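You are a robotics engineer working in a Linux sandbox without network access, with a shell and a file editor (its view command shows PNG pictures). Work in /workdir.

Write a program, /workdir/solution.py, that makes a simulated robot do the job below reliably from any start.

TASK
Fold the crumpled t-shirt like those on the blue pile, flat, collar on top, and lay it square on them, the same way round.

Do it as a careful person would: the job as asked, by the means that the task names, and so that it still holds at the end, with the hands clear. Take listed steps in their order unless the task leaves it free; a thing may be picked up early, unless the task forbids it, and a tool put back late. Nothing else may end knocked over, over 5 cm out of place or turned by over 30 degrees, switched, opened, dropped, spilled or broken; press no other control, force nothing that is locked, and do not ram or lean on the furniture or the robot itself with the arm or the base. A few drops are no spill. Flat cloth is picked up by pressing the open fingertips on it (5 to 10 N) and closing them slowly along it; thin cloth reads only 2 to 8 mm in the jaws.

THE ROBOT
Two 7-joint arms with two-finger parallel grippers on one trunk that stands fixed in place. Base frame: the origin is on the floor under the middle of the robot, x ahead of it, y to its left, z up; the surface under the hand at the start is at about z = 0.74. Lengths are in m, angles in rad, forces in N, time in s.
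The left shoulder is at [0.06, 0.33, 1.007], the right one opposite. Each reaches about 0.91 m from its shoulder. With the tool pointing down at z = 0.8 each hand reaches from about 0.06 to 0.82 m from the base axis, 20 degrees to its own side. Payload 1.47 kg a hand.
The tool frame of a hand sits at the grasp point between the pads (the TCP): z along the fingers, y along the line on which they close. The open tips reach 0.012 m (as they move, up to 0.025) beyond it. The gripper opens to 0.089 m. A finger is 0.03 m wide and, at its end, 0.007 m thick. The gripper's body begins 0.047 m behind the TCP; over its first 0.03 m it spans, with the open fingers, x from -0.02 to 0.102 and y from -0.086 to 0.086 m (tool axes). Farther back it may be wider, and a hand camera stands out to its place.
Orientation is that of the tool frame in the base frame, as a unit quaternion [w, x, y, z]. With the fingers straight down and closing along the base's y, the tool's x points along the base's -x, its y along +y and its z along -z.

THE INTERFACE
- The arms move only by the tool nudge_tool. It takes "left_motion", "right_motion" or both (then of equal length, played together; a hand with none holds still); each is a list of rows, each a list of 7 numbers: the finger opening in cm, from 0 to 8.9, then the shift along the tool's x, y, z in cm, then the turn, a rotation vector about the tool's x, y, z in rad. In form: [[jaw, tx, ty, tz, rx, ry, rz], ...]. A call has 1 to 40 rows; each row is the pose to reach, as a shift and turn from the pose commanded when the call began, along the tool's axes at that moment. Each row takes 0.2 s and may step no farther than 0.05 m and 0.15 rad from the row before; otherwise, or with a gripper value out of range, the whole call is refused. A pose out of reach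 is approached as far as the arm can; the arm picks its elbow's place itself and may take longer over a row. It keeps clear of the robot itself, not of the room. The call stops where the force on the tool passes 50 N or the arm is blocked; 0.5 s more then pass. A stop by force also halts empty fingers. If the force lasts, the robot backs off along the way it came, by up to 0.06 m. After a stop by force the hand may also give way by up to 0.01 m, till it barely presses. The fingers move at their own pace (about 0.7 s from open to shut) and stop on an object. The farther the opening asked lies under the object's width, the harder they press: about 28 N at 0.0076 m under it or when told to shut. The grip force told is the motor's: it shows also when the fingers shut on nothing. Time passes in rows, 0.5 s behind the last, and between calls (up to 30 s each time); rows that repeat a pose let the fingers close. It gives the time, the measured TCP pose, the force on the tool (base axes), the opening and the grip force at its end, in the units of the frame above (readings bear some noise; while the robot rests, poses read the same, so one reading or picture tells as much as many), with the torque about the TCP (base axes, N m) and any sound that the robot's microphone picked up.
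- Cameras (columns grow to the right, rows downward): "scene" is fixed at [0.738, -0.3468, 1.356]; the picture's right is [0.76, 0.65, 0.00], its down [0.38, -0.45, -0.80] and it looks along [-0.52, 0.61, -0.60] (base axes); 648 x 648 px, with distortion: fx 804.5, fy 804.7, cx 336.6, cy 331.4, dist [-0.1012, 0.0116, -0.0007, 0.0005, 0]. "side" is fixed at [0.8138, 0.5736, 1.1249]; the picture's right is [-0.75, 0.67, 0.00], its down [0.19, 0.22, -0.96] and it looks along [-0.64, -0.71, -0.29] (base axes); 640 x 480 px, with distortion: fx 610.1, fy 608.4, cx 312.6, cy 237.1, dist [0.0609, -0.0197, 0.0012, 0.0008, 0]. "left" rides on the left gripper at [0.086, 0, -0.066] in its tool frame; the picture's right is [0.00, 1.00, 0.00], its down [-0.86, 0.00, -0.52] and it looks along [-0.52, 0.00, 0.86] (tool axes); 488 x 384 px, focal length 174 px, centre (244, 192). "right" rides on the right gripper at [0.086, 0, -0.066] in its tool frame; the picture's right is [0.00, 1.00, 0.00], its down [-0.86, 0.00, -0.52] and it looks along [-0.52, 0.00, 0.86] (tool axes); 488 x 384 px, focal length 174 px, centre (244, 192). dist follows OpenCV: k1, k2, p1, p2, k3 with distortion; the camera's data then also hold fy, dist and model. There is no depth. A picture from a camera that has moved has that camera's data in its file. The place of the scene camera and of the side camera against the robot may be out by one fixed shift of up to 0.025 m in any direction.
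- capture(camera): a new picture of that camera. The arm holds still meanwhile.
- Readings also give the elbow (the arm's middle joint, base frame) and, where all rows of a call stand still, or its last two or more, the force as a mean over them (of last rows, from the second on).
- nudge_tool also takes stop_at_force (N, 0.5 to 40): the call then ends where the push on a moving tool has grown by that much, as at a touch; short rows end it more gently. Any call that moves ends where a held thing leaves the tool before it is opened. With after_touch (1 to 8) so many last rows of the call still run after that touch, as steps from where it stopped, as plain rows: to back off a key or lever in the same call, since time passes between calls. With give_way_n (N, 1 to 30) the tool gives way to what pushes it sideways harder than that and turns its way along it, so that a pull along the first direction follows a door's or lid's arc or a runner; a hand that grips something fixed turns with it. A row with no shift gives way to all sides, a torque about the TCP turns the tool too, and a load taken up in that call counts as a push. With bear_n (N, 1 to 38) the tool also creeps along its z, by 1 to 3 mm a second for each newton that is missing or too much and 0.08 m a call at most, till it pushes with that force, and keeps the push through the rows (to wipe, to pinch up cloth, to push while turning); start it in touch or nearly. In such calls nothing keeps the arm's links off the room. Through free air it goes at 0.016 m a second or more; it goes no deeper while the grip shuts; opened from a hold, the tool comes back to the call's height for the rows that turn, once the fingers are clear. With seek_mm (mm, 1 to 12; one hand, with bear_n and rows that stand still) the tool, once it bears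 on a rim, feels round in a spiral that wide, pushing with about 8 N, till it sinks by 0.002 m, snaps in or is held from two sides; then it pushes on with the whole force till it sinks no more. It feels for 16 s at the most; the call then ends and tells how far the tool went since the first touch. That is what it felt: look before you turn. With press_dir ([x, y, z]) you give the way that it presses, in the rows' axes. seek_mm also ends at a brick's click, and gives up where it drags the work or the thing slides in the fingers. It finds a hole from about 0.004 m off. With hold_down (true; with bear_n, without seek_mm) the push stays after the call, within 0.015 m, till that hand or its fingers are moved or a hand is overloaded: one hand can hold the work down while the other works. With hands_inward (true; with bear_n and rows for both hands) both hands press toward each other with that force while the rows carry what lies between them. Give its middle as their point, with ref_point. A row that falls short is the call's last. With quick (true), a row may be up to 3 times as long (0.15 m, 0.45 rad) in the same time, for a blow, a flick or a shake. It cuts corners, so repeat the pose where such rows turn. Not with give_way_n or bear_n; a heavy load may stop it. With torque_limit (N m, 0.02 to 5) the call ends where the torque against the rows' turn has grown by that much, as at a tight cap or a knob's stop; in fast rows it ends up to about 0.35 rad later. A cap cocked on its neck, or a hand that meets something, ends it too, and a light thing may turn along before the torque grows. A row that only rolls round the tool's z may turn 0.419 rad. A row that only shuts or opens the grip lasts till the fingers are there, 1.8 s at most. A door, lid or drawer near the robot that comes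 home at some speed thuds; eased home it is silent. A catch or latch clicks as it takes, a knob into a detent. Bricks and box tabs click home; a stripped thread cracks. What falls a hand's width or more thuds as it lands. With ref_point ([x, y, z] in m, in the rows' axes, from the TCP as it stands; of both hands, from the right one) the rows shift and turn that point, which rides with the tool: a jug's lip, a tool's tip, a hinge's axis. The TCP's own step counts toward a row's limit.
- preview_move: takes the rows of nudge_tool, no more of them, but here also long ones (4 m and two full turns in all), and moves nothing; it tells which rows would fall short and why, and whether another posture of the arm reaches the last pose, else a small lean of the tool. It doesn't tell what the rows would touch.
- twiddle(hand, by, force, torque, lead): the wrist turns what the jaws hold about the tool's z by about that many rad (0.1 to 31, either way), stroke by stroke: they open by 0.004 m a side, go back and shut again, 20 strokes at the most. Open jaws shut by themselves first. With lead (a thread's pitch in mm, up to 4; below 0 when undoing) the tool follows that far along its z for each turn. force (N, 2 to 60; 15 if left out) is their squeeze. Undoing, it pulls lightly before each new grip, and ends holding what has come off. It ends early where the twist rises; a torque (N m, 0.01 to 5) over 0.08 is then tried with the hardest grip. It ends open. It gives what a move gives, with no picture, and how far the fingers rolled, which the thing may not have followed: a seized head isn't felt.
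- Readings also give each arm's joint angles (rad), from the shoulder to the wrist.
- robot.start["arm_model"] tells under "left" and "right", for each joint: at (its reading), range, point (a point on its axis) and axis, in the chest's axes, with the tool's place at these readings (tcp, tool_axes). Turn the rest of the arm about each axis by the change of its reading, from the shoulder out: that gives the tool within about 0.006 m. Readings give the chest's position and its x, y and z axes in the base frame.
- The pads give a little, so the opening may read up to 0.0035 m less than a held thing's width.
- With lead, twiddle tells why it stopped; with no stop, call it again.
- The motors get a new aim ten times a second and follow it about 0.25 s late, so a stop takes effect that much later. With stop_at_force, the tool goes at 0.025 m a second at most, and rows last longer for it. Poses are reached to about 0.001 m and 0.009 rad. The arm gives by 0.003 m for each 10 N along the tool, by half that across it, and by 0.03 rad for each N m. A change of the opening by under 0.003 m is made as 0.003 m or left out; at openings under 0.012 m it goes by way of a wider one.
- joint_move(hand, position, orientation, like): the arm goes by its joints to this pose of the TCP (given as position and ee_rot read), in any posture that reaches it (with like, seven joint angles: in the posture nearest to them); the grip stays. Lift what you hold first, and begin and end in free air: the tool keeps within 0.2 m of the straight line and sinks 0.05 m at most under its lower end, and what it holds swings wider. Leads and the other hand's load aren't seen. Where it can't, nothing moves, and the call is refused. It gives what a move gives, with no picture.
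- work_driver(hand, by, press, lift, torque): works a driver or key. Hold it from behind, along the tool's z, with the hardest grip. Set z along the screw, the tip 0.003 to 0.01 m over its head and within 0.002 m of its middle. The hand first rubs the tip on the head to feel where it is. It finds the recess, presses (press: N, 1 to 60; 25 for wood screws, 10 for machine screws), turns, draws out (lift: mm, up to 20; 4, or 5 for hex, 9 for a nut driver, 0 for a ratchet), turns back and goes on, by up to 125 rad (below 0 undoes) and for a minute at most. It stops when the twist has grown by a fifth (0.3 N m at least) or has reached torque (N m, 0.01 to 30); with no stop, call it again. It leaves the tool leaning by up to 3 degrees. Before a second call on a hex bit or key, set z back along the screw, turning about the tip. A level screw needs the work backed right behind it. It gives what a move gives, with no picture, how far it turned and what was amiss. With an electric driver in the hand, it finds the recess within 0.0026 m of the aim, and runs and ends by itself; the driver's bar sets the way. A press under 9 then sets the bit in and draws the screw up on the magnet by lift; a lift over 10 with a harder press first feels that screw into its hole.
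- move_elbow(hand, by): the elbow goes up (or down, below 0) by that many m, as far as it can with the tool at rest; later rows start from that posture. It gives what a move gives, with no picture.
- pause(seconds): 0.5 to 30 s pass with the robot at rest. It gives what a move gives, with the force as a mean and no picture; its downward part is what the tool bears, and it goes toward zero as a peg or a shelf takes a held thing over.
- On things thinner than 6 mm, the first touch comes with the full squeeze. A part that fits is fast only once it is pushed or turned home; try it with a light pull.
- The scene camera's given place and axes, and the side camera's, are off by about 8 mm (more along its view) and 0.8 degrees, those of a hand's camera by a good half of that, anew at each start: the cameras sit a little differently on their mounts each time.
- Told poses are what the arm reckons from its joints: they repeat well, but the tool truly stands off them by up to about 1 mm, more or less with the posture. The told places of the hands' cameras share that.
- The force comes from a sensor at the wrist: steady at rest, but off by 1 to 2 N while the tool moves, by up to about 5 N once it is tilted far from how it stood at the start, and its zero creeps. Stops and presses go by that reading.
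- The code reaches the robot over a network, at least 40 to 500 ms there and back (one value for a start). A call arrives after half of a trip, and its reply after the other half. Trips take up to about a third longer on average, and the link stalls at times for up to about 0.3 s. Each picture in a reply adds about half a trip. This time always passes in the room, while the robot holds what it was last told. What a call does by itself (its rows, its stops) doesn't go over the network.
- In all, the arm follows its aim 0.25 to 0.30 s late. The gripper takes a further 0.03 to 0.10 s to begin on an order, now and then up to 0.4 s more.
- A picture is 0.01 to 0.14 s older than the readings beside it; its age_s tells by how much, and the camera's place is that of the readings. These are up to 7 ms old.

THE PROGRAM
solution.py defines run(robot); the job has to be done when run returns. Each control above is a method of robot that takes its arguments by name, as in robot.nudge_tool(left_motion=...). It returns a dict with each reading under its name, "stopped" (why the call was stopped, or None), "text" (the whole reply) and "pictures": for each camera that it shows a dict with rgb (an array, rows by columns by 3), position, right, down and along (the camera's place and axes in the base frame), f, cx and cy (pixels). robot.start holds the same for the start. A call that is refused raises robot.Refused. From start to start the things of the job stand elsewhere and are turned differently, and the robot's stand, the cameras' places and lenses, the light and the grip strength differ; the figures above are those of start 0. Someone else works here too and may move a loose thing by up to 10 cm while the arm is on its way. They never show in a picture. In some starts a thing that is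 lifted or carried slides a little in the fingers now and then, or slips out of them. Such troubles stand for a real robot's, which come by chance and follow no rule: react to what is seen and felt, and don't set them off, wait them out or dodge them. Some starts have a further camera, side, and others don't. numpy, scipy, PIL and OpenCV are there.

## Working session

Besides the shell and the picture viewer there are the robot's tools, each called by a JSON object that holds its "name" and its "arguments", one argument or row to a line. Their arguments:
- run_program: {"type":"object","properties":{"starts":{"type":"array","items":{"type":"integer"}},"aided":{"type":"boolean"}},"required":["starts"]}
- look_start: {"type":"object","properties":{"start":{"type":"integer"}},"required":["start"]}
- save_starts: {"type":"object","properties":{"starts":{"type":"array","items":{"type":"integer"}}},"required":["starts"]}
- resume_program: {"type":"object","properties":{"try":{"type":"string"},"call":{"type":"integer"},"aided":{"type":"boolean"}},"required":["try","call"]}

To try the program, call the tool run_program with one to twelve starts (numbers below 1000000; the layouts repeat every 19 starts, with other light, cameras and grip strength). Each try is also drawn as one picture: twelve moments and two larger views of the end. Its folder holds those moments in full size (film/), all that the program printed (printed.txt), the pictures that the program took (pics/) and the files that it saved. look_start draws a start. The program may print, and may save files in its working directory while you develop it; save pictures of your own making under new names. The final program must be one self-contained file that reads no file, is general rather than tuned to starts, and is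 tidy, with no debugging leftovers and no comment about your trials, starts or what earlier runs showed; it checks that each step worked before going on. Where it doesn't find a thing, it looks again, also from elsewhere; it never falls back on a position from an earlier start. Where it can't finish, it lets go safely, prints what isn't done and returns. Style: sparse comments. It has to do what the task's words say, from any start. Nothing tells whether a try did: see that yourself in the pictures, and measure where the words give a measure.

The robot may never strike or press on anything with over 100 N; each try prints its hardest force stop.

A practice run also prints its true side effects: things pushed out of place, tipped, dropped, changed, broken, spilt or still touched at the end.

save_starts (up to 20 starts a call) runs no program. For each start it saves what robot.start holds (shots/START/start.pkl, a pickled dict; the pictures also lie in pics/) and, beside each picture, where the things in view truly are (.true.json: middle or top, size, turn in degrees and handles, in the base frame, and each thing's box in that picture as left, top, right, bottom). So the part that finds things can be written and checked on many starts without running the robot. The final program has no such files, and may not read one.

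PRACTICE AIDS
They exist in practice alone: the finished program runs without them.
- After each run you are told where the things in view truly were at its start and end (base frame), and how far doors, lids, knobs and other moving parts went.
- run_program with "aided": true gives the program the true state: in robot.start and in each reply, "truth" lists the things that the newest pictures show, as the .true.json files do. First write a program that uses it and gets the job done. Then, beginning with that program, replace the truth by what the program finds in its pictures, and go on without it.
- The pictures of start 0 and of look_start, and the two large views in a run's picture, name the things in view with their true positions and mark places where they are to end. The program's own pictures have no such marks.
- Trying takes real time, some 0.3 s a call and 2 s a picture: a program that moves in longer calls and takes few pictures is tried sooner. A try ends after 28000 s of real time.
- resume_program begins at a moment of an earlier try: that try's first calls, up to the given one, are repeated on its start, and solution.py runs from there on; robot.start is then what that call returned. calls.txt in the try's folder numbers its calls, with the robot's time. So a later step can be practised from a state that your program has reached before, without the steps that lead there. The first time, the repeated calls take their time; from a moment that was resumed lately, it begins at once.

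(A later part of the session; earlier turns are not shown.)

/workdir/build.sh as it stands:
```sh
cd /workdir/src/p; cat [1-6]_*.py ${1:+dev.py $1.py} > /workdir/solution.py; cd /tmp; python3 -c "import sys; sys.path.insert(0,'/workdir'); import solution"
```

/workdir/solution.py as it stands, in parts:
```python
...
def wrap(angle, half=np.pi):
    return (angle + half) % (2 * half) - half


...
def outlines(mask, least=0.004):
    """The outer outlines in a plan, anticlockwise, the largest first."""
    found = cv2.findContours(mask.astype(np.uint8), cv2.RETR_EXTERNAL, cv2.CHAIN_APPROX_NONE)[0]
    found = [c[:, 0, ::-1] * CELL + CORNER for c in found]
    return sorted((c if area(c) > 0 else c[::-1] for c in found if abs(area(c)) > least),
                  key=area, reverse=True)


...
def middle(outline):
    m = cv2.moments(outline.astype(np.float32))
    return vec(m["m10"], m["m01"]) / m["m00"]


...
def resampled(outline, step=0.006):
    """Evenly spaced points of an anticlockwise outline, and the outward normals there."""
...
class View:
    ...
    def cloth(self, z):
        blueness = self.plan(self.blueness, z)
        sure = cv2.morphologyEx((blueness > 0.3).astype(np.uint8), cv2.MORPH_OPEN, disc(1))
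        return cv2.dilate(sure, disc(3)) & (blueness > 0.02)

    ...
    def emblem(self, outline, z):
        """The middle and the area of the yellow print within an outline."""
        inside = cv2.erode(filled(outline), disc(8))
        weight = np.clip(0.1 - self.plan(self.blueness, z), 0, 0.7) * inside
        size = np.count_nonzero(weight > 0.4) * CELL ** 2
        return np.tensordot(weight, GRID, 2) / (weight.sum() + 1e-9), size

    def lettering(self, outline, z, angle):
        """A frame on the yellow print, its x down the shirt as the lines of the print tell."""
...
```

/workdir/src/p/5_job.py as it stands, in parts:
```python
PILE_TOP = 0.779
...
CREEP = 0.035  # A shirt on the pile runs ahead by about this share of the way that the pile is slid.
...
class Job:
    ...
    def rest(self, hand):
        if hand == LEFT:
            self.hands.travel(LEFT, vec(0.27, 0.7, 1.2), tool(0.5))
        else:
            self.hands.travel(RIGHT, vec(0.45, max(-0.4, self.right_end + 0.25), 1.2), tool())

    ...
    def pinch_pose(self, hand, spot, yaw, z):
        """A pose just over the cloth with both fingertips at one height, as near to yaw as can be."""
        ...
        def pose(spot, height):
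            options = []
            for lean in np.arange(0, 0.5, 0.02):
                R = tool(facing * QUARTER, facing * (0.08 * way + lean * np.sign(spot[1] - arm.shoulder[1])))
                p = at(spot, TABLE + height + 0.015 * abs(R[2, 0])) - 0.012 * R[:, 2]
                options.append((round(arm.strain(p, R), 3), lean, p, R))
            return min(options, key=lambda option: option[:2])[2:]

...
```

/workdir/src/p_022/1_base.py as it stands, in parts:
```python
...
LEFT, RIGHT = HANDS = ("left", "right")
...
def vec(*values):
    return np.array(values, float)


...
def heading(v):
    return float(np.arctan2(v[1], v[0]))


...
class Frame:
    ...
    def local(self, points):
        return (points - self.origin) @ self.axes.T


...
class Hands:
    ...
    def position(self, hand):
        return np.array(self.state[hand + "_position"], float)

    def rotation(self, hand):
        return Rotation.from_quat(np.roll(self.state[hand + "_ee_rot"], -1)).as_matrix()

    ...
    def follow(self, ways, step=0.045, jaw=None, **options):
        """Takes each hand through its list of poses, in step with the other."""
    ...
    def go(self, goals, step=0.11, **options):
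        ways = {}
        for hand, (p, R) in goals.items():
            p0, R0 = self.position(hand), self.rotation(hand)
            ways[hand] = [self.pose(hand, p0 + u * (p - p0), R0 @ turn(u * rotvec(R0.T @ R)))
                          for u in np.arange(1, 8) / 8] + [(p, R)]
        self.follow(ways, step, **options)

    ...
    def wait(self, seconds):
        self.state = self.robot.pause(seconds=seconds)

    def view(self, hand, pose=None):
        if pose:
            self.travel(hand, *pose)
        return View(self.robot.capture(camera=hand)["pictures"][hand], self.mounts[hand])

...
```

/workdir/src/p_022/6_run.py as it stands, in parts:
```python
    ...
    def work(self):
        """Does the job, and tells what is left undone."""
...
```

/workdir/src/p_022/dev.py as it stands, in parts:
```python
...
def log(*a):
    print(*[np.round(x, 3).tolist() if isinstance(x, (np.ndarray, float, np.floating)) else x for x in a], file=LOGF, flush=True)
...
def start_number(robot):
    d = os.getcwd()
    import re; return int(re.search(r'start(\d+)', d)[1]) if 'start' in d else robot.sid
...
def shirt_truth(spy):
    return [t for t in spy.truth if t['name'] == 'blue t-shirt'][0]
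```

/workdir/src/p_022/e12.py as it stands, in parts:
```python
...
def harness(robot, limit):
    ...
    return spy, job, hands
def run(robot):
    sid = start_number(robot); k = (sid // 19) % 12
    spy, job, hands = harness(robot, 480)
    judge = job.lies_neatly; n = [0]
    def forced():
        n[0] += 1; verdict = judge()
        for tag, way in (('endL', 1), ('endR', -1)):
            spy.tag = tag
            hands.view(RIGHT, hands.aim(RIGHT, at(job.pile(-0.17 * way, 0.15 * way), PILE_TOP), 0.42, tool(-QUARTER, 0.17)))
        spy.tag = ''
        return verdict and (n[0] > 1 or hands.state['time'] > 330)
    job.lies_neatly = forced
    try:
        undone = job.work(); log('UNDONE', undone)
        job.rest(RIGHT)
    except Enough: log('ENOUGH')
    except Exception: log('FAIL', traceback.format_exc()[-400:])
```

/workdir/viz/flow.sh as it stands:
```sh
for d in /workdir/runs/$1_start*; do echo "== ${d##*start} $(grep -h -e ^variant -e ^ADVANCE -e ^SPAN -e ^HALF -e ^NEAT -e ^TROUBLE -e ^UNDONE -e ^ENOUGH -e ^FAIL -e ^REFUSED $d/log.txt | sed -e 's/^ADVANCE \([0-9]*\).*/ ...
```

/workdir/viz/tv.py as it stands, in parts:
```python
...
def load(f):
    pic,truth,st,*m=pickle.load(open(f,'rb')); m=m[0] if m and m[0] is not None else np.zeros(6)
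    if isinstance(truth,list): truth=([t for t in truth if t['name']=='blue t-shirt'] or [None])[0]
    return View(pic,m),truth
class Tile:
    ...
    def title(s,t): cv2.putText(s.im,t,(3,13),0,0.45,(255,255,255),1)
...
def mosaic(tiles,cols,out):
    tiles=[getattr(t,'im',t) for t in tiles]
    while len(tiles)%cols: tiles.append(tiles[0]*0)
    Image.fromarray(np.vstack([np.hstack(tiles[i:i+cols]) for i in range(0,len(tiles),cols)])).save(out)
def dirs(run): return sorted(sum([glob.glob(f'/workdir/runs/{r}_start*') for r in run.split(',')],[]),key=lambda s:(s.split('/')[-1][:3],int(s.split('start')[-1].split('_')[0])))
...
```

View /workdir/viz/a.png

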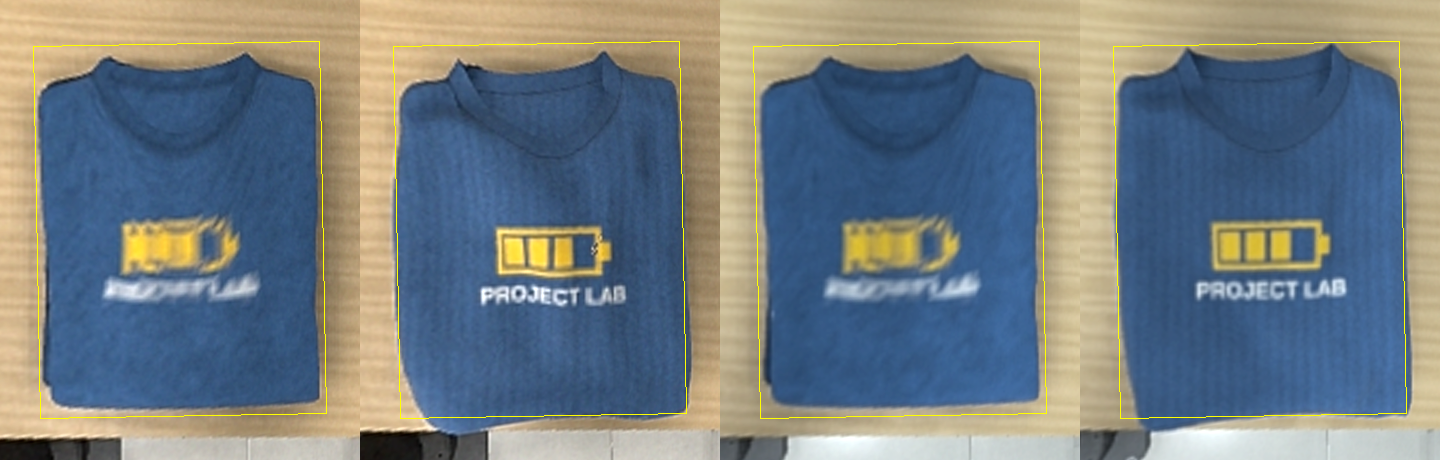

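```bash
cd /workdir && python3 - <<'E'
src=open('src/p/e12.py').read()
head=src[:src.index('def run(robot):')]
open('src/p/e13.py','w').write(head+'''
def run(robot):
    sid = start_number(robot); k = (sid // 19) % 2
    spy, job, hands = harness(robot, 230)
    stack = job.stack
    def note(tag):
        spy.tag = tag; hands.view(LEFT); spy.tag = ''
        try:
            t = shirt_truth(spy); c = np.array(t['corners'])
            log('PAT', tag, np.round(100 * job.pile.local(c[:, :2]), 1), c[:, 2], 'top', t['top_z'], 'neck', np.round(100 * job.pile.local(np.array(t['neck'][:2])), 1))
        except Exception as e: log('PAT', tag, repr(e))
    def patted(*a):
        stack(*a)
        note('p0')
        yaw = heading(hands.rotation(LEFT)[:2, 0])
        lead = vec(0, CREEP * (job.pile.origin[1] - job.home.origin[1]))
        for tag, y, stroke in (('p1', 0.085 + 0.015 * k, 0), ('p2', 0.07, 0.04)):
            p, R = job.pinch_pose(LEFT, job.pile(-0.155, y) + lead, yaw, PILE_TOP - 0.008)
            hands.go({LEFT: hands.pose(LEFT, p + (0, 0, 0.13), R)}, 0.045, jaw=3.0)
            hands.go({LEFT: (p + (0, 0, 0.05), R)}, 0.03)
            hands.go({LEFT: (p, R)}, 0.02, stop_at_force=5)
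            if stroke:
                q = hands.position(LEFT) + (0, 0, 0.005 + 0.005 * k)
                hands.follow({LEFT: [(q, R), (q + (0, stroke, 0), R)]}, 0.01)
            hands.go({LEFT: hands.pose(LEFT, hands.position(LEFT) + (0, 0, 0.14), R)}, 0.04)
            hands.wait(0.5)
            note(tag)
    job.stack = patted
    judge = job.lies_neatly
    def once():
        judge()
        t = shirt_truth(spy); c = np.array(t['corners'])
        log('PAT', 'home', np.round(100 * job.pile.local(c[:, :2]), 1), c[:, 2], 'top', t['top_z'], 'neck', np.round(100 * job.pile.local(np.array(t['neck'][:2])), 1))
        return True
    job.lies_neatly = once
    try:
        undone = job.work(); log('UNDONE', undone)
        job.rest(RIGHT)
    except Enough: log('ENOUGH')
    except Exception: log('FAIL', traceback.format_exc()[-400:])
''')
E
sh build.sh e13 && sh dry/all.sh 2>&1 | tail -8; cat dry/all.sh; grep -h "PAT\|FAIL" -A1 dry/log.txt dry/*/log.txt /tmp/log.txt 2>/dev/null | tail -8 | cut -c1-200; python3 -c "print([l+19*(133+k) for k,l in enumerate([12,13,14,15,16,17,18,0,2,5,9,1])])"
```

```text
  File "/workdir/solution.py", line 1222, in once
    t = shirt_truth(spy); c = np.array(t['corners'])
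  File "/workdir/solution.py", line 1154, in shirt_truth
    return [t for t in spy.truth if t['name'] == 'blue t-shirt'][0]
                       ^^^^^^^^^
TypeError: 'NoneType' object is not iterable


cd /tmp; (python3 /workdir/dry/fake.py 17 2 16 9 0 2>&1 | cut -c1-200 > /tmp/o1 &  python3 /workdir/dry/fake.py 1 4 5 6 14 2>&1 | cut -c1-200 > /tmp/o2; wait); cat /tmp/o1 /tmp/o2 | awk '!($3=="arms" && $5>0.13)'
[2539, 2559, 2579, 2599, 2619, 2639, 2659, 2660, 2681, 2703, 2726, 2737]
```

```bash
cd /workdir && python3 - <<'E'
s=open('src/p/e13.py').read()
a=s.index("        t = shirt_truth(spy); c = np.array(t['corners'])\n        log('PAT', 'home'"); b=s.index("        return True\n    job.lies_neatly = once")
s=s[:a]+"        tell('home')\n"+s[b:]
s=s.replace("spy.tag = tag; hands.view(LEFT); spy.tag = ''\n","spy.tag = tag; hands.view(LEFT); spy.tag = ''; tell(tag)\n    def tell(tag):\n")
open('src/p/e13.py','w').write(s)
E
sh build.sh e13 && sh dry/all.sh 2>&1 | tail -24 | cut -c1-170
```

```text
== 17 [ 0.4  -0.02] time 270 calls 146
   66 untangle:902<advance:1059 drift left 1.261 [0.39, 0.63, 1.3] [1.2, -0.4, -1.3, 1.1, -0.6, 2.0, -2.0]
   67 lay:557<untangle:909 drift left 2.08 [0.72, 0.68, 0.78] [2.1, -1.3, -2.1, 1.1, -1.2, 1.0, -1.6]
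   68 release:741<untangle:911 drift left 2.08 [0.72, 0.68, 0.78] [2.1, -1.3, -2.1, 1.1, -1.2, 1.0, -1.6]
   69 release:746<untangle:911 drift left 2.043 [0.71, 0.68, 0.82] [2.1, -1.2, -2.0, 1.2, -1.2, 1.1, -1.6]
== 2 [ 0.4  -0.52] time 224 calls 122
   37 lay:557<untangle:909 drift right 1.223 [0.54, -0.35, 0.97] [1.1, 0.1, -1.2, 2.0, 0.1, 1.1, -1.7]
== 16 [ 0.4  -0.67] time 227 calls 123
== 9 [ 0.45 -0.77] time 230 calls 125
== 0 [ 0.55 -0.37] time 238 calls 123
== 1 [ 0.45 -0.27] time 212 calls 116
== 4 [ 0.55 -0.57] time 221 calls 120
== 5 [ 0.55 -0.27] time 242 calls 124
   57 untangle:902<advance:1059 drift left 1.378 [0.42, 0.52, 1.3] [0.8, 0.0, -1.4, 1.0, 0.0, 2.0, -2.1]
   58 lay:557<untangle:909 drift left 2.33 [0.75, 0.57, 0.78] [2.4, -1.2, -2.3, 1.1, -0.9, 1.0, -1.5]
   59 release:741<untangle:911 drift left 2.33 [0.75, 0.57, 0.78] [2.4, -1.2, -2.3, 1.1, -0.9, 1.0, -1.5]
   60 release:746<untangle:911 drift left 2.297 [0.74, 0.57, 0.82] [2.3, -1.1, -2.3, 1.2, -0.9, 1.0, -1.5]
== 6 [ 0.5  -0.62] time 224 calls 122
== 14 [ 0.5  -0.67] time 225 calls 122
```

{"name": "run_program", "arguments": {
  "starts": [2539,2559,2579,2599,2619,2639,2659,2660,2681,2703,2726,2737],
  "aided": true
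}}

```text
start 2539: the program ran to its end; ended at 283 s after 123 calls; force stops 0; side effects: none; picture: runs/024_start2539/film.png
truly, at the start (base frame, m): blue t-shirt middle [0.387, -0.222, 0.787], its own corners (two of the hem, then the upper outer ends) [[0.458, -0.268, 0.741], [0.443, -0.219, 0.741], [0.366, -0.099, 0.741], [0.465, -0.157, 0.741]], the middle of its top edge [0.407, -0.216, 0.838], 12% lying open; folded blue t-shirt middle [0.454, -0.674, 0.769], turned -89.0 degrees; folded blue t-shirt middle [0.471, -0.669, 0.749], turned -91.0 degrees
truly, at the end (base frame, m): blue t-shirt middle [0.427, -0.678, 0.791], its own corners (two of the hem, then the upper outer ends) [[0.531, -0.692, 0.783], [0.537, -0.782, 0.785], [0.482, -0.658, 0.793], [0.486, -0.695, 0.78]], the middle of its top edge [0.627, -0.662, 0.781], 31% lying open
truly, parts that move: brown kit box lid flap turns from 90 (shut) to 0 (open) degrees: 0 at the start, 0 to 0 on the way, 0 at the end

start 2559: the program ran to its end; ended at 250 s after 107 calls; force stops 0; side effects: none; picture: runs/024_start2559/film.png
truly, at the start (base frame, m): blue t-shirt middle [0.39, -0.115, 0.787], its own corners (two of the hem, then the upper outer ends) [[0.444, -0.181, 0.741], [0.445, -0.129, 0.741], [0.408, 0.008, 0.741], [0.484, -0.077, 0.741]], the middle of its top edge [0.411, -0.116, 0.838], 12% lying open; folded blue t-shirt middle [0.404, -0.524, 0.769], turned -89.0 degrees; folded blue t-shirt middle [0.421, -0.519, 0.749], turned -91.0 degrees
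truly, at the end (base frame, m): blue t-shirt middle [0.357, 0.342, 0.75], its own corners (two of the hem, then the upper outer ends) [[0.463, 0.569, 0.746], [0.477, 0.191, 0.745], [0.393, 0.093, 0.741], [0.375, 0.606, 0.741]], the middle of its top edge [0.556, 0.335, 0.745], 50% lying open
Trouble: the fold across the shirt is out of true
Trouble: the fold across the shirt is out of true

start 2579: the program ran to its end; ended at 298 s after 124 calls; force stops 0; side effects: none; picture: runs/024_start2579/film.png
truly, at the start (base frame, m): blue t-shirt middle [0.516, -0.257, 0.787], its own corners (two of the hem, then the upper outer ends) [[0.589, -0.301, 0.741], [0.572, -0.252, 0.741], [0.491, -0.135, 0.741], [0.591, -0.19, 0.741]], the middle of its top edge [0.536, -0.25, 0.838], 12% lying open; folded blue t-shirt middle [0.504, -0.674, 0.769], turned -89.0 degrees; folded blue t-shirt middle [0.521, -0.669, 0.749], turned -91.0 degrees
truly, at the end (base frame, m): blue t-shirt middle [0.479, -0.682, 0.792], its own corners (two of the hem, then the upper outer ends) [[0.593, -0.69, 0.781], [0.599, -0.791, 0.788], [0.512, -0.674, 0.805], [0.55, -0.689, 0.787]], the middle of its top edge [0.665, -0.675, 0.781], 30% lying open

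start 2599: the program ran to its end; ended at 381 s after 154 calls; force stops 0; side effects: none; picture: runs/024_start2599/film.png
truly, at the start (base frame, m): blue t-shirt middle [0.496, -0.052, 0.787], its own corners (two of the hem, then the upper outer ends) [[0.545, -0.121, 0.741], [0.549, -0.07, 0.741], [0.523, 0.07, 0.741], [0.592, -0.021, 0.741]], the middle of its top edge [0.517, -0.054, 0.838], 12% lying open
truly, at the end (base frame, m): blue t-shirt middle [0.432, -0.471, 0.79], its own corners (two of the hem, then the upper outer ends) [[0.57, -0.471, 0.781], [0.587, -0.56, 0.781], [0.472, -0.443, 0.791], [0.489, -0.512, 0.78]], the middle of its top edge [0.61, -0.482, 0.781], 29% lying open; folded blue t-shirt middle [0.451, -0.484, 0.769], turned -90.0 degrees
Trouble: the fold across the shirt is out of true

start 2619: the program ran to its end; ended at 288 s after 123 calls; force stops 0; side effects: none; picture: runs/024_start2619/film.png
truly, at the start (base frame, m): blue t-shirt middle [0.448, -0.16, 0.787], its own corners (two of the hem, then the upper outer ends) [[0.512, -0.216, 0.741], [0.504, -0.165, 0.741], [0.445, -0.035, 0.741], [0.534, -0.107, 0.741]], the middle of its top edge [0.469, -0.157, 0.838], 12% lying open; folded blue t-shirt middle [0.404, -0.674, 0.769], turned -89.0 degrees; folded blue t-shirt middle [0.421, -0.669, 0.749], turned -91.0 degrees
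truly, at the end (base frame, m): blue t-shirt middle [0.374, -0.679, 0.791], its own corners (two of the hem, then the upper outer ends) [[0.501, -0.649, 0.781], [0.465, -0.738, 0.784], [0.423, -0.646, 0.792], [0.427, -0.709, 0.78]], the middle of its top edge [0.567, -0.677, 0.781], 30% lying open
truly, parts that move: brown kit box lid flap turns from 90 (shut) to 0 (open) degrees: 0 at the start, 0 to 0 on the way, 0 at the end

start 2639: the program ran to its end; ended at 359 s after 147 calls; force stops 0; side effects: none; picture: runs/024_start2639/film.png
truly, at the start (base frame, m): blue t-shirt middle [0.349, 0.5, 0.787], its own corners (two of the hem, then the upper outer ends) [[0.401, 0.433, 0.741], [0.403, 0.485, 0.741], [0.369, 0.623, 0.741], [0.443, 0.536, 0.741]], the middle of its top edge [0.37, 0.499, 0.838], 12% lying open; folded blue t-shirt middle [0.404, -0.024, 0.769], turned -89.0 degrees; folded blue t-shirt middle [0.421, -0.019, 0.749], turned -91.0 degrees
truly, at the end (base frame, m): blue t-shirt middle [0.382, -0.015, 0.791], its own corners (two of the hem, then the upper outer ends) [[0.527, 0.054, 0.781], [0.526, -0.031, 0.781], [0.41, 0.036, 0.792], [0.433, -0.053, 0.78]], the middle of its top edge [0.565, -0.019, 0.781], 28% lying open

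start 2659: the program ran to its end; ended at 349 s after 148 calls; force stops 0; side effects: none; picture: runs/024_start2659/film.png
truly, at the start (base frame, m): blue t-shirt middle [0.462, -0.008, 0.787], its own corners (two of the hem, then the upper outer ends) [[0.507, -0.081, 0.741], [0.514, -0.03, 0.741], [0.496, 0.112, 0.741], [0.56, 0.017, 0.741]], the middle of its top edge [0.483, -0.012, 0.838], 12% lying open; folded blue t-shirt middle [0.504, -0.424, 0.769], turned -89.0 degrees
truly, at the end (base frame, m): blue t-shirt middle [0.489, -0.425, 0.791], its own corners (two of the hem, then the upper outer ends) [[0.606, -0.402, 0.781], [0.628, -0.484, 0.781], [0.548, -0.388, 0.8], [0.548, -0.463, 0.781]], the middle of its top edge [0.681, -0.418, 0.783], 30% lying open; folded blue t-shirt middle [0.502, -0.427, 0.769], turned -89.0 degrees

start 2660: the program ran to its end; ended at 259 s after 110 calls; force stops 0; side effects: none; picture: runs/024_start2660/film.png
truly, at the start (base frame, m): blue t-shirt middle [0.582, 0.138, 0.787], its own corners (two of the hem, then the upper outer ends) [[0.658, 0.099, 0.741], [0.637, 0.147, 0.741], [0.549, 0.258, 0.741], [0.653, 0.21, 0.741]], the middle of its top edge [0.602, 0.146, 0.838], 12% lying open; folded blue t-shirt middle [0.554, -0.374, 0.769], turned -89.0 degrees; folded blue t-shirt middle [0.571, -0.369, 0.749], turned -91.0 degrees
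truly, at the end (base frame, m): blue t-shirt middle [0.619, 0.188, 0.746], its own corners (two of the hem, then the upper outer ends) [[0.756, -0.24, 0.744], [0.516, 0.117, 0.744], [0.762, 0.563, 0.772], [0.313, 0.069, 0.725]], the middle of its top edge [0.474, 0.409, 0.742], 67% lying open; folded blue t-shirt middle [0.554, -0.374, 0.769], turned -89.0 degrees; folded blue t-shirt middle [0.571, -0.369, 0.749], turned -91.0 degrees

start 2681: the program ran to its end; ended at 303 s after 122 calls; force stops 0; side effects: none; picture: runs/024_start2681/film.png
truly, at the start (base frame, m): blue t-shirt middle [0.397, -0.071, 0.787], its own corners (two of the hem, then the upper outer ends) [[0.468, -0.117, 0.741], [0.453, -0.068, 0.741], [0.377, 0.053, 0.741], [0.475, -0.006, 0.741]], the middle of its top edge [0.417, -0.065, 0.838], 12% lying open; folded blue t-shirt middle [0.404, -0.524, 0.769], turned -89.0 degrees; folded blue t-shirt middle [0.421, -0.519, 0.749], turned -91.0 degrees
truly, at the end (base frame, m): blue t-shirt middle [0.373, -0.52, 0.792], its own corners (two of the hem, then the upper outer ends) [[0.491, -0.508, 0.785], [0.509, -0.563, 0.781], [0.424, -0.485, 0.804], [0.437, -0.552, 0.78]], the middle of its top edge [0.565, -0.523, 0.781], 29% lying open

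start 2703: the program ran to its end; ended at 321 s after 147 calls; force stops 0; side effects: none; picture: runs/024_start2703/film.png
truly, at the start (base frame, m): blue t-shirt middle [0.592, 0.223, 0.787], its own corners (two of the hem, then the upper outer ends) [[0.675, 0.208, 0.741], [0.642, 0.248, 0.741], [0.526, 0.329, 0.741], [0.639, 0.313, 0.741]], the middle of its top edge [0.608, 0.236, 0.838], 12% lying open; folded blue t-shirt middle [0.554, -0.274, 0.769], turned -89.0 degrees; folded blue t-shirt middle [0.571, -0.269, 0.749], turned -91.0 degrees
truly, at the end (base frame, m): blue t-shirt middle [0.529, -0.268, 0.791], its own corners (two of the hem, then the upper outer ends) [[0.656, -0.23, 0.781], [0.644, -0.318, 0.785], [0.595, -0.221, 0.795], [0.593, -0.301, 0.786]], the middle of its top edge [0.712, -0.262, 0.781], 29% lying open
Trouble: the fold across the shirt is out of true

start 2726: the program ran to its end; ended at 299 s after 125 calls; force stops 0; side effects: none; picture: runs/024_start2726/film.png
truly, at the start (base frame, m): blue t-shirt middle [0.436, -0.358, 0.787], its own corners (two of the hem, then the upper outer ends) [[0.517, -0.383, 0.741], [0.489, -0.34, 0.741], [0.383, -0.245, 0.741], [0.494, -0.275, 0.741]], the middle of its top edge [0.454, -0.347, 0.838], 12% lying open; folded blue t-shirt middle [0.454, -0.774, 0.769], turned -89.0 degrees; folded blue t-shirt middle [0.471, -0.769, 0.749], turned -91.0 degrees
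truly, at the end (base frame, m): blue t-shirt middle [0.43, -0.787, 0.79], its own corners (two of the hem, then the upper outer ends) [[0.565, -0.773, 0.781], [0.579, -0.869, 0.781], [0.469, -0.748, 0.792], [0.481, -0.823, 0.78]], the middle of its top edge [0.616, -0.789, 0.781], 31% lying open
truly, parts that move: brown kit box lid flap turns from 90 (shut) to 0 (open) degrees: 0 at the start, 0 to 0 on the way, 0 at the end

start 2737: the program ran to its end; ended at 247 s after 104 calls; force stops 0; side effects: none; picture: runs/024_start2737/film.png
truly, at the start (base frame, m): blue t-shirt middle [0.471, 0.232, 0.787], its own corners (two of the hem, then the upper outer ends) [[0.555, 0.217, 0.741], [0.522, 0.257, 0.741], [0.405, 0.338, 0.741], [0.519, 0.322, 0.741]], the middle of its top edge [0.488, 0.246, 0.838], 12% lying open; folded blue t-shirt middle [0.454, -0.274, 0.769], turned -89.0 degrees; folded blue t-shirt middle [0.471, -0.269, 0.749], turned -91.0 degrees
truly, at the end (base frame, m): blue t-shirt middle [0.421, 0.313, 0.748], its own corners (two of the hem, then the upper outer ends) [[0.571, 0.549, 0.742], [0.517, 0.104, 0.742], [0.455, 0.037, 0.742], [0.489, 0.566, 0.743]], the middle of its top edge [0.612, 0.317, 0.742], 50% lying open; folded blue t-shirt middle [0.454, -0.274, 0.769], turned -89.0 degrees
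Trouble: the fold across the shirt is out of true
Trouble: the fold across the shirt is out of true
```

```bash
cd /workdir; for d in runs/024_*; do echo ${d#*start}; grep -h "^PAT\|^NEAT\|^HALF\|FAIL" $d/log.txt | sed 's/\[\[/[/; s/\], \[/ | /g' | cut -c1-190; done; N=1 RES=0.00145 python3 viz/end.py 024 end 5 >/dev/null
```

```text
2539
HALF 0.371 -0.035
HALF 0.371 -0.025
PAT p0 [-19.1, 14.4 | -17.6, -11.4 | 13.5, -13.0 | 16.1, 14.6]] [0.799, 0.796, 0.784, 0.792] top 0.818 neck [17.6, 3.7]
PAT p1 [-19.2, 15.0 | -17.6, -11.4 | 13.5, -13.0 | 16.1, 14.7]] [0.791, 0.796, 0.784, 0.792] top 0.818 neck [17.6, 3.7]
PAT p2 [-19.2, 15.1 | -17.6, -11.3 | 13.5, -12.9 | 16.2, 14.7]] [0.789, 0.797, 0.784, 0.791] top 0.819 neck [17.6, 3.7]
NEAT True beyond far,left [-0.001, -0.003] near,right [0.019, 0.016] print [0.001, -0.006] 0.065 0.005
PAT home [-20.2, 11.2 | -17.1, -15.1 | 14.2, -14.9 | 15.1, 12.7]] [0.799, 0.798, 0.782, 0.794] top 0.82 neck [17.3, 1.8]
2559
2579
HALF 0.369 -0.039
HALF 0.37 -0.032
PAT p0 [-18.0, 13.6 | -17.9, -11.2 | 13.9, -12.9 | 14.0, 16.3]] [0.808, 0.798, 0.786, 0.784] top 0.822 neck [16.6, 2.6]
PAT p1 [-17.7, 14.1 | -17.9, -11.2 | 13.9, -12.9 | 14.0, 16.3]] [0.79, 0.798, 0.786, 0.784] top 0.822 neck [16.6, 2.6]
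PAT p2 [-17.6, 14.2 | -17.9, -11.1 | 13.9, -12.9 | 14.0, 16.3]] [0.79, 0.798, 0.786, 0.783] top 0.822 neck [16.6, 2.6]
NEAT True beyond far,left [-0.011, -0.007] near,right [0.001, 0.016] print [0.004, -0.01] 0.01 0.004
PAT home [-18.2, 11.1 | -17.9, -14.3 | 13.9, -15.5 | 13.3, 13.8]] [0.792, 0.798, 0.784, 0.786] top 0.822 neck [16.4, 0.0]
2599
HALF 0.355 -0.019
HALF 0.355 -0.018
PAT p0 [-16.3, 15.5 | -16.7, -12.3 | 14.5, -13.0 | 15.1, 15.6]] [0.796, 0.8, 0.796, 0.798] top 0.814 neck [16.2, 1.2]
PAT p1 [-16.2, 15.8 | -16.7, -12.3 | 14.5, -13.0 | 15.1, 15.6]] [0.795, 0.8, 0.796, 0.798] top 0.812 neck [16.2, 1.2]
PAT p2 [-16.4, 17.0 | -17.5, -10.2 | 13.9, -11.1 | 15.2, 16.2]] [0.777, 0.786, 0.814, 0.786] top 0.82 neck [16.1, 1.9]
NEAT True beyond far,left [-0.011, 0.003] near,right [-0.003, 0.007] print [-0.007, 0.01] 0.055 0.004
PAT home [-16.9, -14.4 | 14.7, -13.2 | 14.0, 14.5 | -17.7, 13.1]] [0.785, 0.812, 0.797, 0.794] top 0.818 neck [15.9, 0.3]
2619
HALF 0.369 0.033
HALF 0.368 0.03
PAT p0 [-15.9, 16.2 | -17.2, -12.5 | 14.9, -10.9 | 15.0, 16.2]] [0.801, 0.8, 0.78, 0.787] top 0.823 neck [16.7, 2.6]
PAT p1 [-16.1, 16.4 | -17.2, -12.5 | 14.9, -10.9 | 15.0, 16.2]] [0.79, 0.8, 0.78, 0.787] top 0.819 neck [16.7, 2.6]
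PAT p2 [-18.4, -10.7 | 14.9, -10.8 | 15.6, 15.7 | -15.7, 17.5]] [0.795, 0.783, 0.794, 0.776] top 0.819 neck [16.7, 2.6]
NEAT True beyond far,left [-0.005, 0.001] near,right [-0.004, 0.021] print [0.001, -0.003] 0.055 0.004
PAT home [-17.5, -15.3 | 15.7, -12.8 | 14.0, 14.1 | -16.8, 13.3]] [0.795, 0.783, 0.787, 0.795] top 0.819 neck [16.6, 0.7]
2639
HALF 0.358 0.006
HALF 0.359 0.007
PAT p0 [-17.1, 9.5 | -17.4, -14.3 | 15.9, -13.2 | 13.8, 14.8]] [0.789, 0.802, 0.801, 0.784] top 0.846 neck [16.4, -1.4]
PAT p1 [-17.1, 9.7 | -17.4, -14.3 | 15.9, -13.2 | 13.7, 14.8]] [0.784, 0.802, 0.801, 0.784] top 0.829 neck [16.4, -1.4]
PAT p2 [-16.8, 10.5 | -17.8, -13.0 | 16.0, -12.7 | 14.2, 14.8]] [0.783, 0.805, 0.803, 0.787] top 0.831 neck [16.6, -0.8]
NEAT True beyond far,left [-0.008, 0.009] near,right [-0.001, -0.012] print [-0.002, 0.011] 0.005 0.005
PAT home [-16.9, 11.2 | -17.9, -12.3 | 15.7, -12.2 | 14.2, 15.3]] [0.783, 0.805, 0.802, 0.787] top 0.831 neck [16.6, -0.3]
2659
HALF 0.362 -0.017
HALF 0.361 -0.017
PAT p0 [-17.2, 13.6 | -17.8, -11.8 | 15.3, -13.2 | 16.4, 14.4]] [0.798, 0.795, 0.788, 0.795] top 0.823 neck [18.0, 1.9]
PAT p1 [-17.1, 13.6 | -17.8, -11.8 | 15.3, -13.2 | 16.4, 14.4]] [0.788, 0.796, 0.788, 0.796] top 0.816 neck [18.0, 1.9]
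PAT p2 [-16.7, 14.2 | -17.9, -11.6 | 15.3, -13.2 | 16.4, 14.5]] [0.785, 0.796, 0.789, 0.795] top 0.816 neck [18.1, 1.9]
NEAT True beyond far,left [-0.003, -0.002] near,right [-0.006, 0.009] print [0.003, -0.001] -0.015 0.005
PAT home [-17.0, 12.6 | -17.9, -13.3 | 15.2, -14.3 | 16.0, 13.3]] [0.786, 0.796, 0.788, 0.795] top 0.817 neck [17.9, 0.7]
2660
2681
HALF 0.357 0.031
HALF 0.357 0.033
PAT p0 [-18.4, 12.0 | -17.3, -11.9 | 14.7, -12.8 | 13.9, 15.3]] [0.802, 0.795, 0.78, 0.797] top 0.828 neck [16.5, 1.7]
PAT p1 [-18.6, 12.2 | -17.3, -11.9 | 14.7, -12.8 | 13.9, 15.3]] [0.795, 0.795, 0.781, 0.797] top 0.825 neck [16.5, 1.8]
PAT p2 [-18.7, 13.5 | -17.4, -11.2 | 14.6, -11.9 | 13.9, 15.6]] [0.794, 0.801, 0.801, 0.793] top 0.824 neck [16.6, 2.1]
NEAT True beyond far,left [-0.014, 0.001] near,right [0.011, 0.004] print [-0.008, 0.009] 0.02 0.004
PAT home [-18.8, 11.3 | -17.9, -13.4 | 14.1, -14.7 | 14.0, 12.9]] [0.795, 0.801, 0.799, 0.796] top 0.825 neck [16.2, -0.5]
2703
HALF 0.365 0.034
HALF 0.365 0.034
PAT p0 [-18.8, 11.4 | -17.7, -12.9 | 15.3, -13.1 | 13.7, 14.6]] [0.803, 0.798, 0.789, 0.798] top 0.823 neck [16.2, 1.5]
PAT p1 [-18.9, 11.7 | -17.6, -12.9 | 15.3, -13.1 | 13.7, 14.6]] [0.8, 0.798, 0.789, 0.798] top 0.816 neck [16.2, 1.5]
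PAT p2 [-18.5, 14.4 | -18.0, -12.2 | 14.8, -13.0 | 14.0, 14.8]] [0.796, 0.79, 0.791, 0.794] top 0.815 neck [16.2, 2.0]
NEAT True beyond far,left [-0.011, 0.006] near,right [0.015, -0.006] print [-0.006, 0.012] 0.065 0.005
PAT home [-18.9, 13.4 | -18.2, -13.2 | 14.6, -13.9 | 13.6, 14.1]] [0.797, 0.79, 0.79, 0.795] top 0.815 neck [16.0, 1.2]
2726
HALF 0.359 0.01
HALF 0.359 0.006
PAT p0 [-16.9, 17.0 | -17.6, -10.8 | 14.9, -12.4 | 15.0, 15.8]] [0.778, 0.792, 0.788, 0.793] top 0.815 neck [16.8, 2.2]
PAT p1 [-16.6, 17.3 | -17.6, -10.8 | 15.0, -12.5 | 15.0, 15.9]] [0.776, 0.792, 0.788, 0.792] top 0.815 neck [16.8, 2.2]
PAT p2 [-16.4, 17.6 | -17.6, -10.8 | 14.9, -12.1 | 15.0, 16.0]] [0.769, 0.793, 0.794, 0.789] top 0.813 neck [16.8, 2.3]
NEAT True beyond far,left [-0.009, -0.006] near,right [0.003, 0.021] print [0.001, -0.011] 0.0 0.005
PAT home [-16.6, 14.1 | -18.1, -14.6 | 14.3, -16.6 | 15.0, 11.6]] [0.789, 0.793, 0.791, 0.796] top 0.813 neck [16.5, -2.1]
2737
```

View /workdir/viz/a.png

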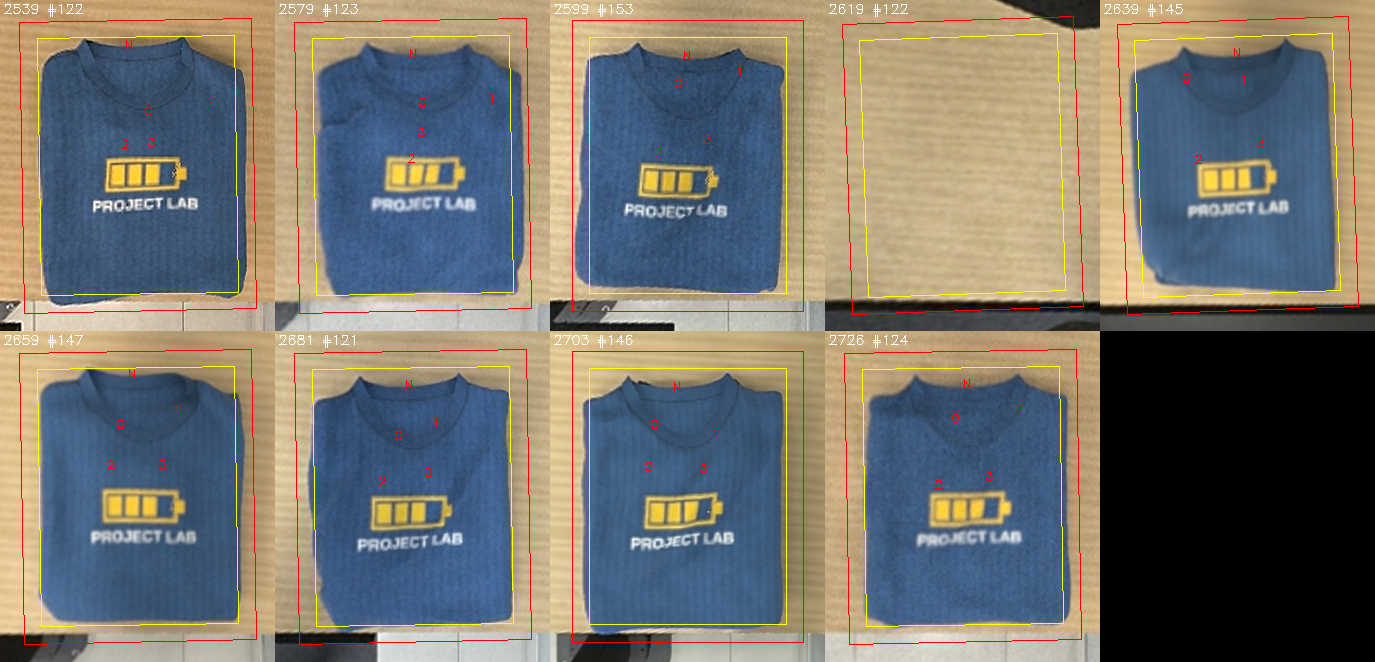

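```bash
cd /workdir && cat > viz/hf.py <<'E'
import sys; sys.path.insert(0,'/workdir/viz')
from tv import *
import importlib.util,re
T=[]
for d in dirs(sys.argv[1]):
    spec=importlib.util.spec_from_file_location('s',d+'/solution.py'); s=importlib.util.module_from_spec(spec); os.chdir('/tmp'); spec.loader.exec_module(s)
    line=[l for l in open(d+'/log.txt') if l.startswith('SURVEY')][0]; v=[float(x) for x in re.findall(r'-?\d+\.?\d*(?:e-?\d+)?',line)]; size=v[2]
    caps=sorted(glob.glob(d+'/cap_*.pkl')); prev=None; face=None
    for f in caps:
        if f.endswith('open.pkl'):
            vw,t=load(f); o=max(outlines(vw.cloth(0.744)),key=lambda o:middle(o)[1]); face=vw.emblem(o,0.74)[1]>0.001
        if f.endswith('flat.pkl'): prev=f
        if f.endswith('half.pkl') and prev:
            vw,t=load(f); o=max(outlines(vw.cloth(0.744),0.05),key=lambda o:middle(o)[1])
            try:
                fr=vw.lettering(o,0.748,np.pi); dn,ac=fr.local(resampled(o,0.004)[0]).T; m=(dn>0.1)&(abs(ac)<0.17); sl,b=np.polyfit(ac[m],dn[m],1)
            except Exception as e: print(e); continue
            v0,t0=load(prev); o0=max(outlines(v0.cloth(0.744),0.05),key=lambda o:middle(o)[1]); f0=v0.lettering(o0,0.744,np.pi)
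            bad=abs(sl)>0.06 or not -0.018<0.197+b-size<0.007
            print(d[-4:],f.split('cap_')[1][:3],'face',int(face),'size',size,'len-size %.3f slope %.3f'%(0.197+b-size,sl),'flat angle %.3f'%wrap(f0.angle-np.pi),'half angle %.3f'%wrap(fr.angle-np.pi),'BAD' if bad else '')
            if bad:
                for vv,oo,g in ((v0,o0,prev),(vw,o,f)):
                    k=Tile(vv,middle(oo),0.33,0.38,0.0028,0.744); k.title(d[-4:]+' '+g.split('cap_')[1][:3]); T.append(k)
            prev=None
mosaic(T,6,'/workdir/viz/a.png')
E
python3 viz/hf.py 022,024
```

```text
2060 068 face 0 size 0.362 len-size -0.005 slope 0.009 flat angle 0.040 half angle 0.015 
2060 182 face 0 size 0.362 len-size 0.013 slope -0.012 flat angle 0.100 half angle 0.015 BAD
2060 215 face 1 size 0.362 len-size 0.001 slope 0.000 flat angle -0.010 half angle 0.010 
2080 070 face 0 size 0.363 len-size 0.012 slope 0.007 flat angle 0.120 half angle 0.015 BAD
2080 103 face 1 size 0.363 len-size -0.004 slope 0.003 flat angle -0.025 half angle -0.025 
2107 098 face 0 size 0.36 len-size -0.002 slope -0.004 flat angle -0.020 half angle 0.005 
2125 118 face 0 size 0.366 len-size 0.003 slope -0.008 flat angle 0.000 half angle 0.005 
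2142 154 face 0 size 0.363 len-size -0.007 slope -0.009 flat angle -0.030 half angle -0.015 
2147 066 face 0 size 0.364 len-size 0.004 slope 0.006 flat angle 0.100 half angle 0.015 
2172 068 face 0 size 0.366 len-size 0.002 slope 0.016 flat angle -0.020 half angle 0.000 
2198 068 face 0 size 0.366 len-size -0.006 slope 0.020 flat angle 0.015 half angle 0.025 
2198 198 face 0 size 0.366 len-size 0.004 slope -0.026 flat angle 0.015 half angle -0.010 
2208 090 face 0 size 0.363 len-size -0.002 slope -0.013 flat angle 0.010 half angle -0.030 
2208 196 face 0 size 0.363 len-size -0.013 slope -0.018 flat angle -0.035 half angle -0.015 
2224 066 face 0 size 0.362 len-size 0.025 slope 0.181 flat angle 0.080 half angle 0.185 BAD
2224 099 face 1 size 0.362 len-size -0.004 slope 0.016 flat angle 0.025 half angle 0.010 
2257 101 face 0 size 0.362 len-size -0.006 slope 0.014 flat angle -0.040 half angle 0.005 
2257 212 face 0 size 0.362 len-size -0.010 slope 0.038 flat angle 0.010 half angle 0.000 
2266 066 face 0 size 0.362 len-size 0.024 slope -0.052 flat angle 0.105 half angle -0.030 BAD
2266 099 face 1 size 0.362 len-size -0.003 slope 0.011 flat angle -0.015 half angle 0.025 
2539 068 face 0 size 0.364 len-size 0.007 slope -0.035 flat angle 0.125 half angle -0.005 BAD
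2559 068 face 0 size 0.359 len-size 0.007 slope -0.003 flat angle 0.130 half angle 0.010 BAD
2559 101 face 1 size 0.359 len-size 0.010 slope -0.036 flat angle -0.020 half angle -0.010 BAD
2579 068 face 0 size 0.365 len-size 0.004 slope -0.039 flat angle 0.070 half angle -0.025 
2599 068 face 0 size 0.362 len-size 0.008 slope -0.015 flat angle 0.095 half angle 0.005 BAD
2599 101 face 1 size 0.362 len-size -0.007 slope -0.019 flat angle -0.015 half angle -0.030 
2619 068 face 0 size 0.365 len-size 0.004 slope 0.034 flat angle 0.060 half angle 0.025 
2639 098 face 0 size 0.363 len-size -0.005 slope 0.006 flat angle 0.045 half angle 0.030 
2659 096 face 0 size 0.363 len-size -0.001 slope -0.017 flat angle -0.035 half angle -0.025 
2681 068 face 0 size 0.364 len-size -0.007 slope 0.031 flat angle 0.020 half angle 0.035 
2703 066 face 0 size 0.365 len-size 0.007 slope 0.112 flat angle 0.130 half angle 0.110 BAD
2703 099 face 1 size 0.365 len-size 0.000 slope 0.034 flat angle 0.065 half angle 0.035 
2726 070 face 0 size 0.36 len-size -0.001 slope 0.010 flat angle 0.050 half angle 0.015 
2737 066 face 0 size 0.362 len-size 0.000 slope 0.067 flat angle 0.010 half angle 0.055 BAD
2737 099 face 1 size 0.362 len-size -0.003 slope 0.067 flat angle 0.025 half angle 0.050 BAD
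```

View /workdir/viz/a.png

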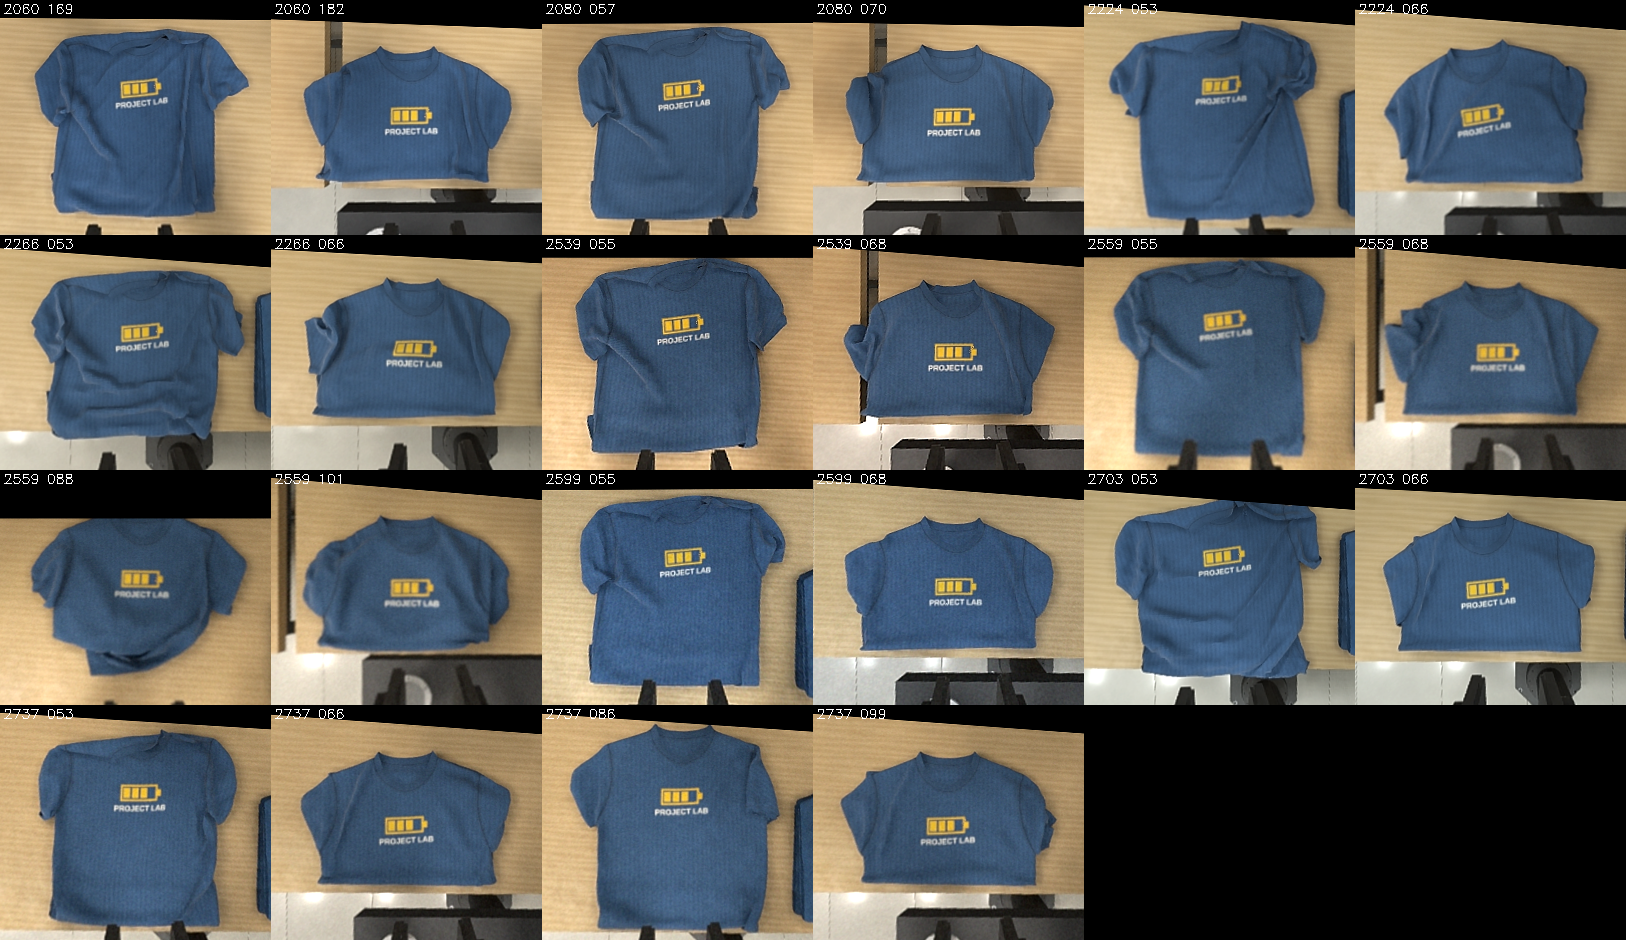

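```bash
cd /workdir && sh viz/flow.sh 024 | cut -c1-260; python3 viz/open.py 024 6 | tail -3 | cut -c1-200
```

```text
== 2539 |25 sp0.705 |70 HALF 0.371 -0.035 HALF 0.371 -0.025 NEAT True  [-0.001, -0.003]  [0.019, 0.016] print [0.001, -0.006] 0.065 0.005 UNDONE [] 
== 2559 |26 sp0.708 |69 the fold across the shirt is out of true) [patted, stack, halved_frame] |165 REFUSED joint_move rest<look_closely<halved_frame it found no way there; nothing moved the fold across the shirt is out of true) [patted, stack, halved_frame] 
== 2579 |26 sp0.753 |80 HALF 0.369 -0.039 HALF 0.37 -0.032 NEAT True  [-0.011, -0.007]  [0.001, 0.016] print [0.004, -0.01] 0.01 0.004 UNDONE [] 
== 2599 |27 sp0.716 |80 the fold across the shirt is out of true) [patted, stack, halved_frame] |170 HALF 0.355 -0.019 HALF 0.355 -0.018 NEAT True  [-0.011, 0.003]  [-0.003, 0.007] print [-0.007, 0.01] 0.055 0.004 UNDONE [] 
== 2619 |25 sp0.716 |73 HALF 0.369 0.033 HALF 0.368 0.03 NEAT True  [-0.005, 0.001]  [-0.004, 0.021] print [0.001, -0.003] 0.055 0.004 UNDONE [] 
== 2639 |27 REFUSED joint_move look_closely<loose_end<advance it found no way there; nothing moved sp0.718 |113 sp0.682 |172 HALF 0.358 0.006 HALF 0.359 0.007 NEAT True  [-0.008, 0.009]  [-0.001, -0.012] print [-0.002, 0.011] 0.005 0.005 UNDONE [] 
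== 2659 |24 sp0.739 |74 sp0.759 |145 HALF 0.362 -0.017 HALF 0.361 -0.017 NEAT True  [-0.003, -0.002]  [-0.006, 0.009] print [0.003, -0.001] -0.015 0.005 UNDONE [] 
== 2660 |25 sp0.728 |82 sp0.653 sp0.728 |203 sp0.744 |259 ENOUGH 
== 2681 |27 sp0.686 |77 HALF 0.357 0.031 HALF 0.357 0.033 NEAT True  [-0.014, 0.001]  [0.011, 0.004] print [-0.008, 0.009] 0.02 0.004 UNDONE [] 
== 2703 |23 sp0.703 |70 the fold across the shirt is out of true) [patted, stack, halved_frame] |151 HALF 0.365 0.034 HALF 0.365 0.034 NEAT True  [-0.011, 0.006]  [0.015, -0.006] print [-0.006, 0.012] 0.065 0.005 UNDONE [] 
== 2726 |26 sp0.722 |77 HALF 0.359 0.01 HALF 0.359 0.006 NEAT True  [-0.009, -0.006]  [0.003, 0.021] print [0.001, -0.011] 0.0 0.005 UNDONE [] 
== 2737 |23 sp0.664 |76 the fold across the shirt is out of true) [patted, stack, halved_frame] |161 the fold across the shirt is out of true) [patted, stack, halved_frame] |246 ENOUGH 
```

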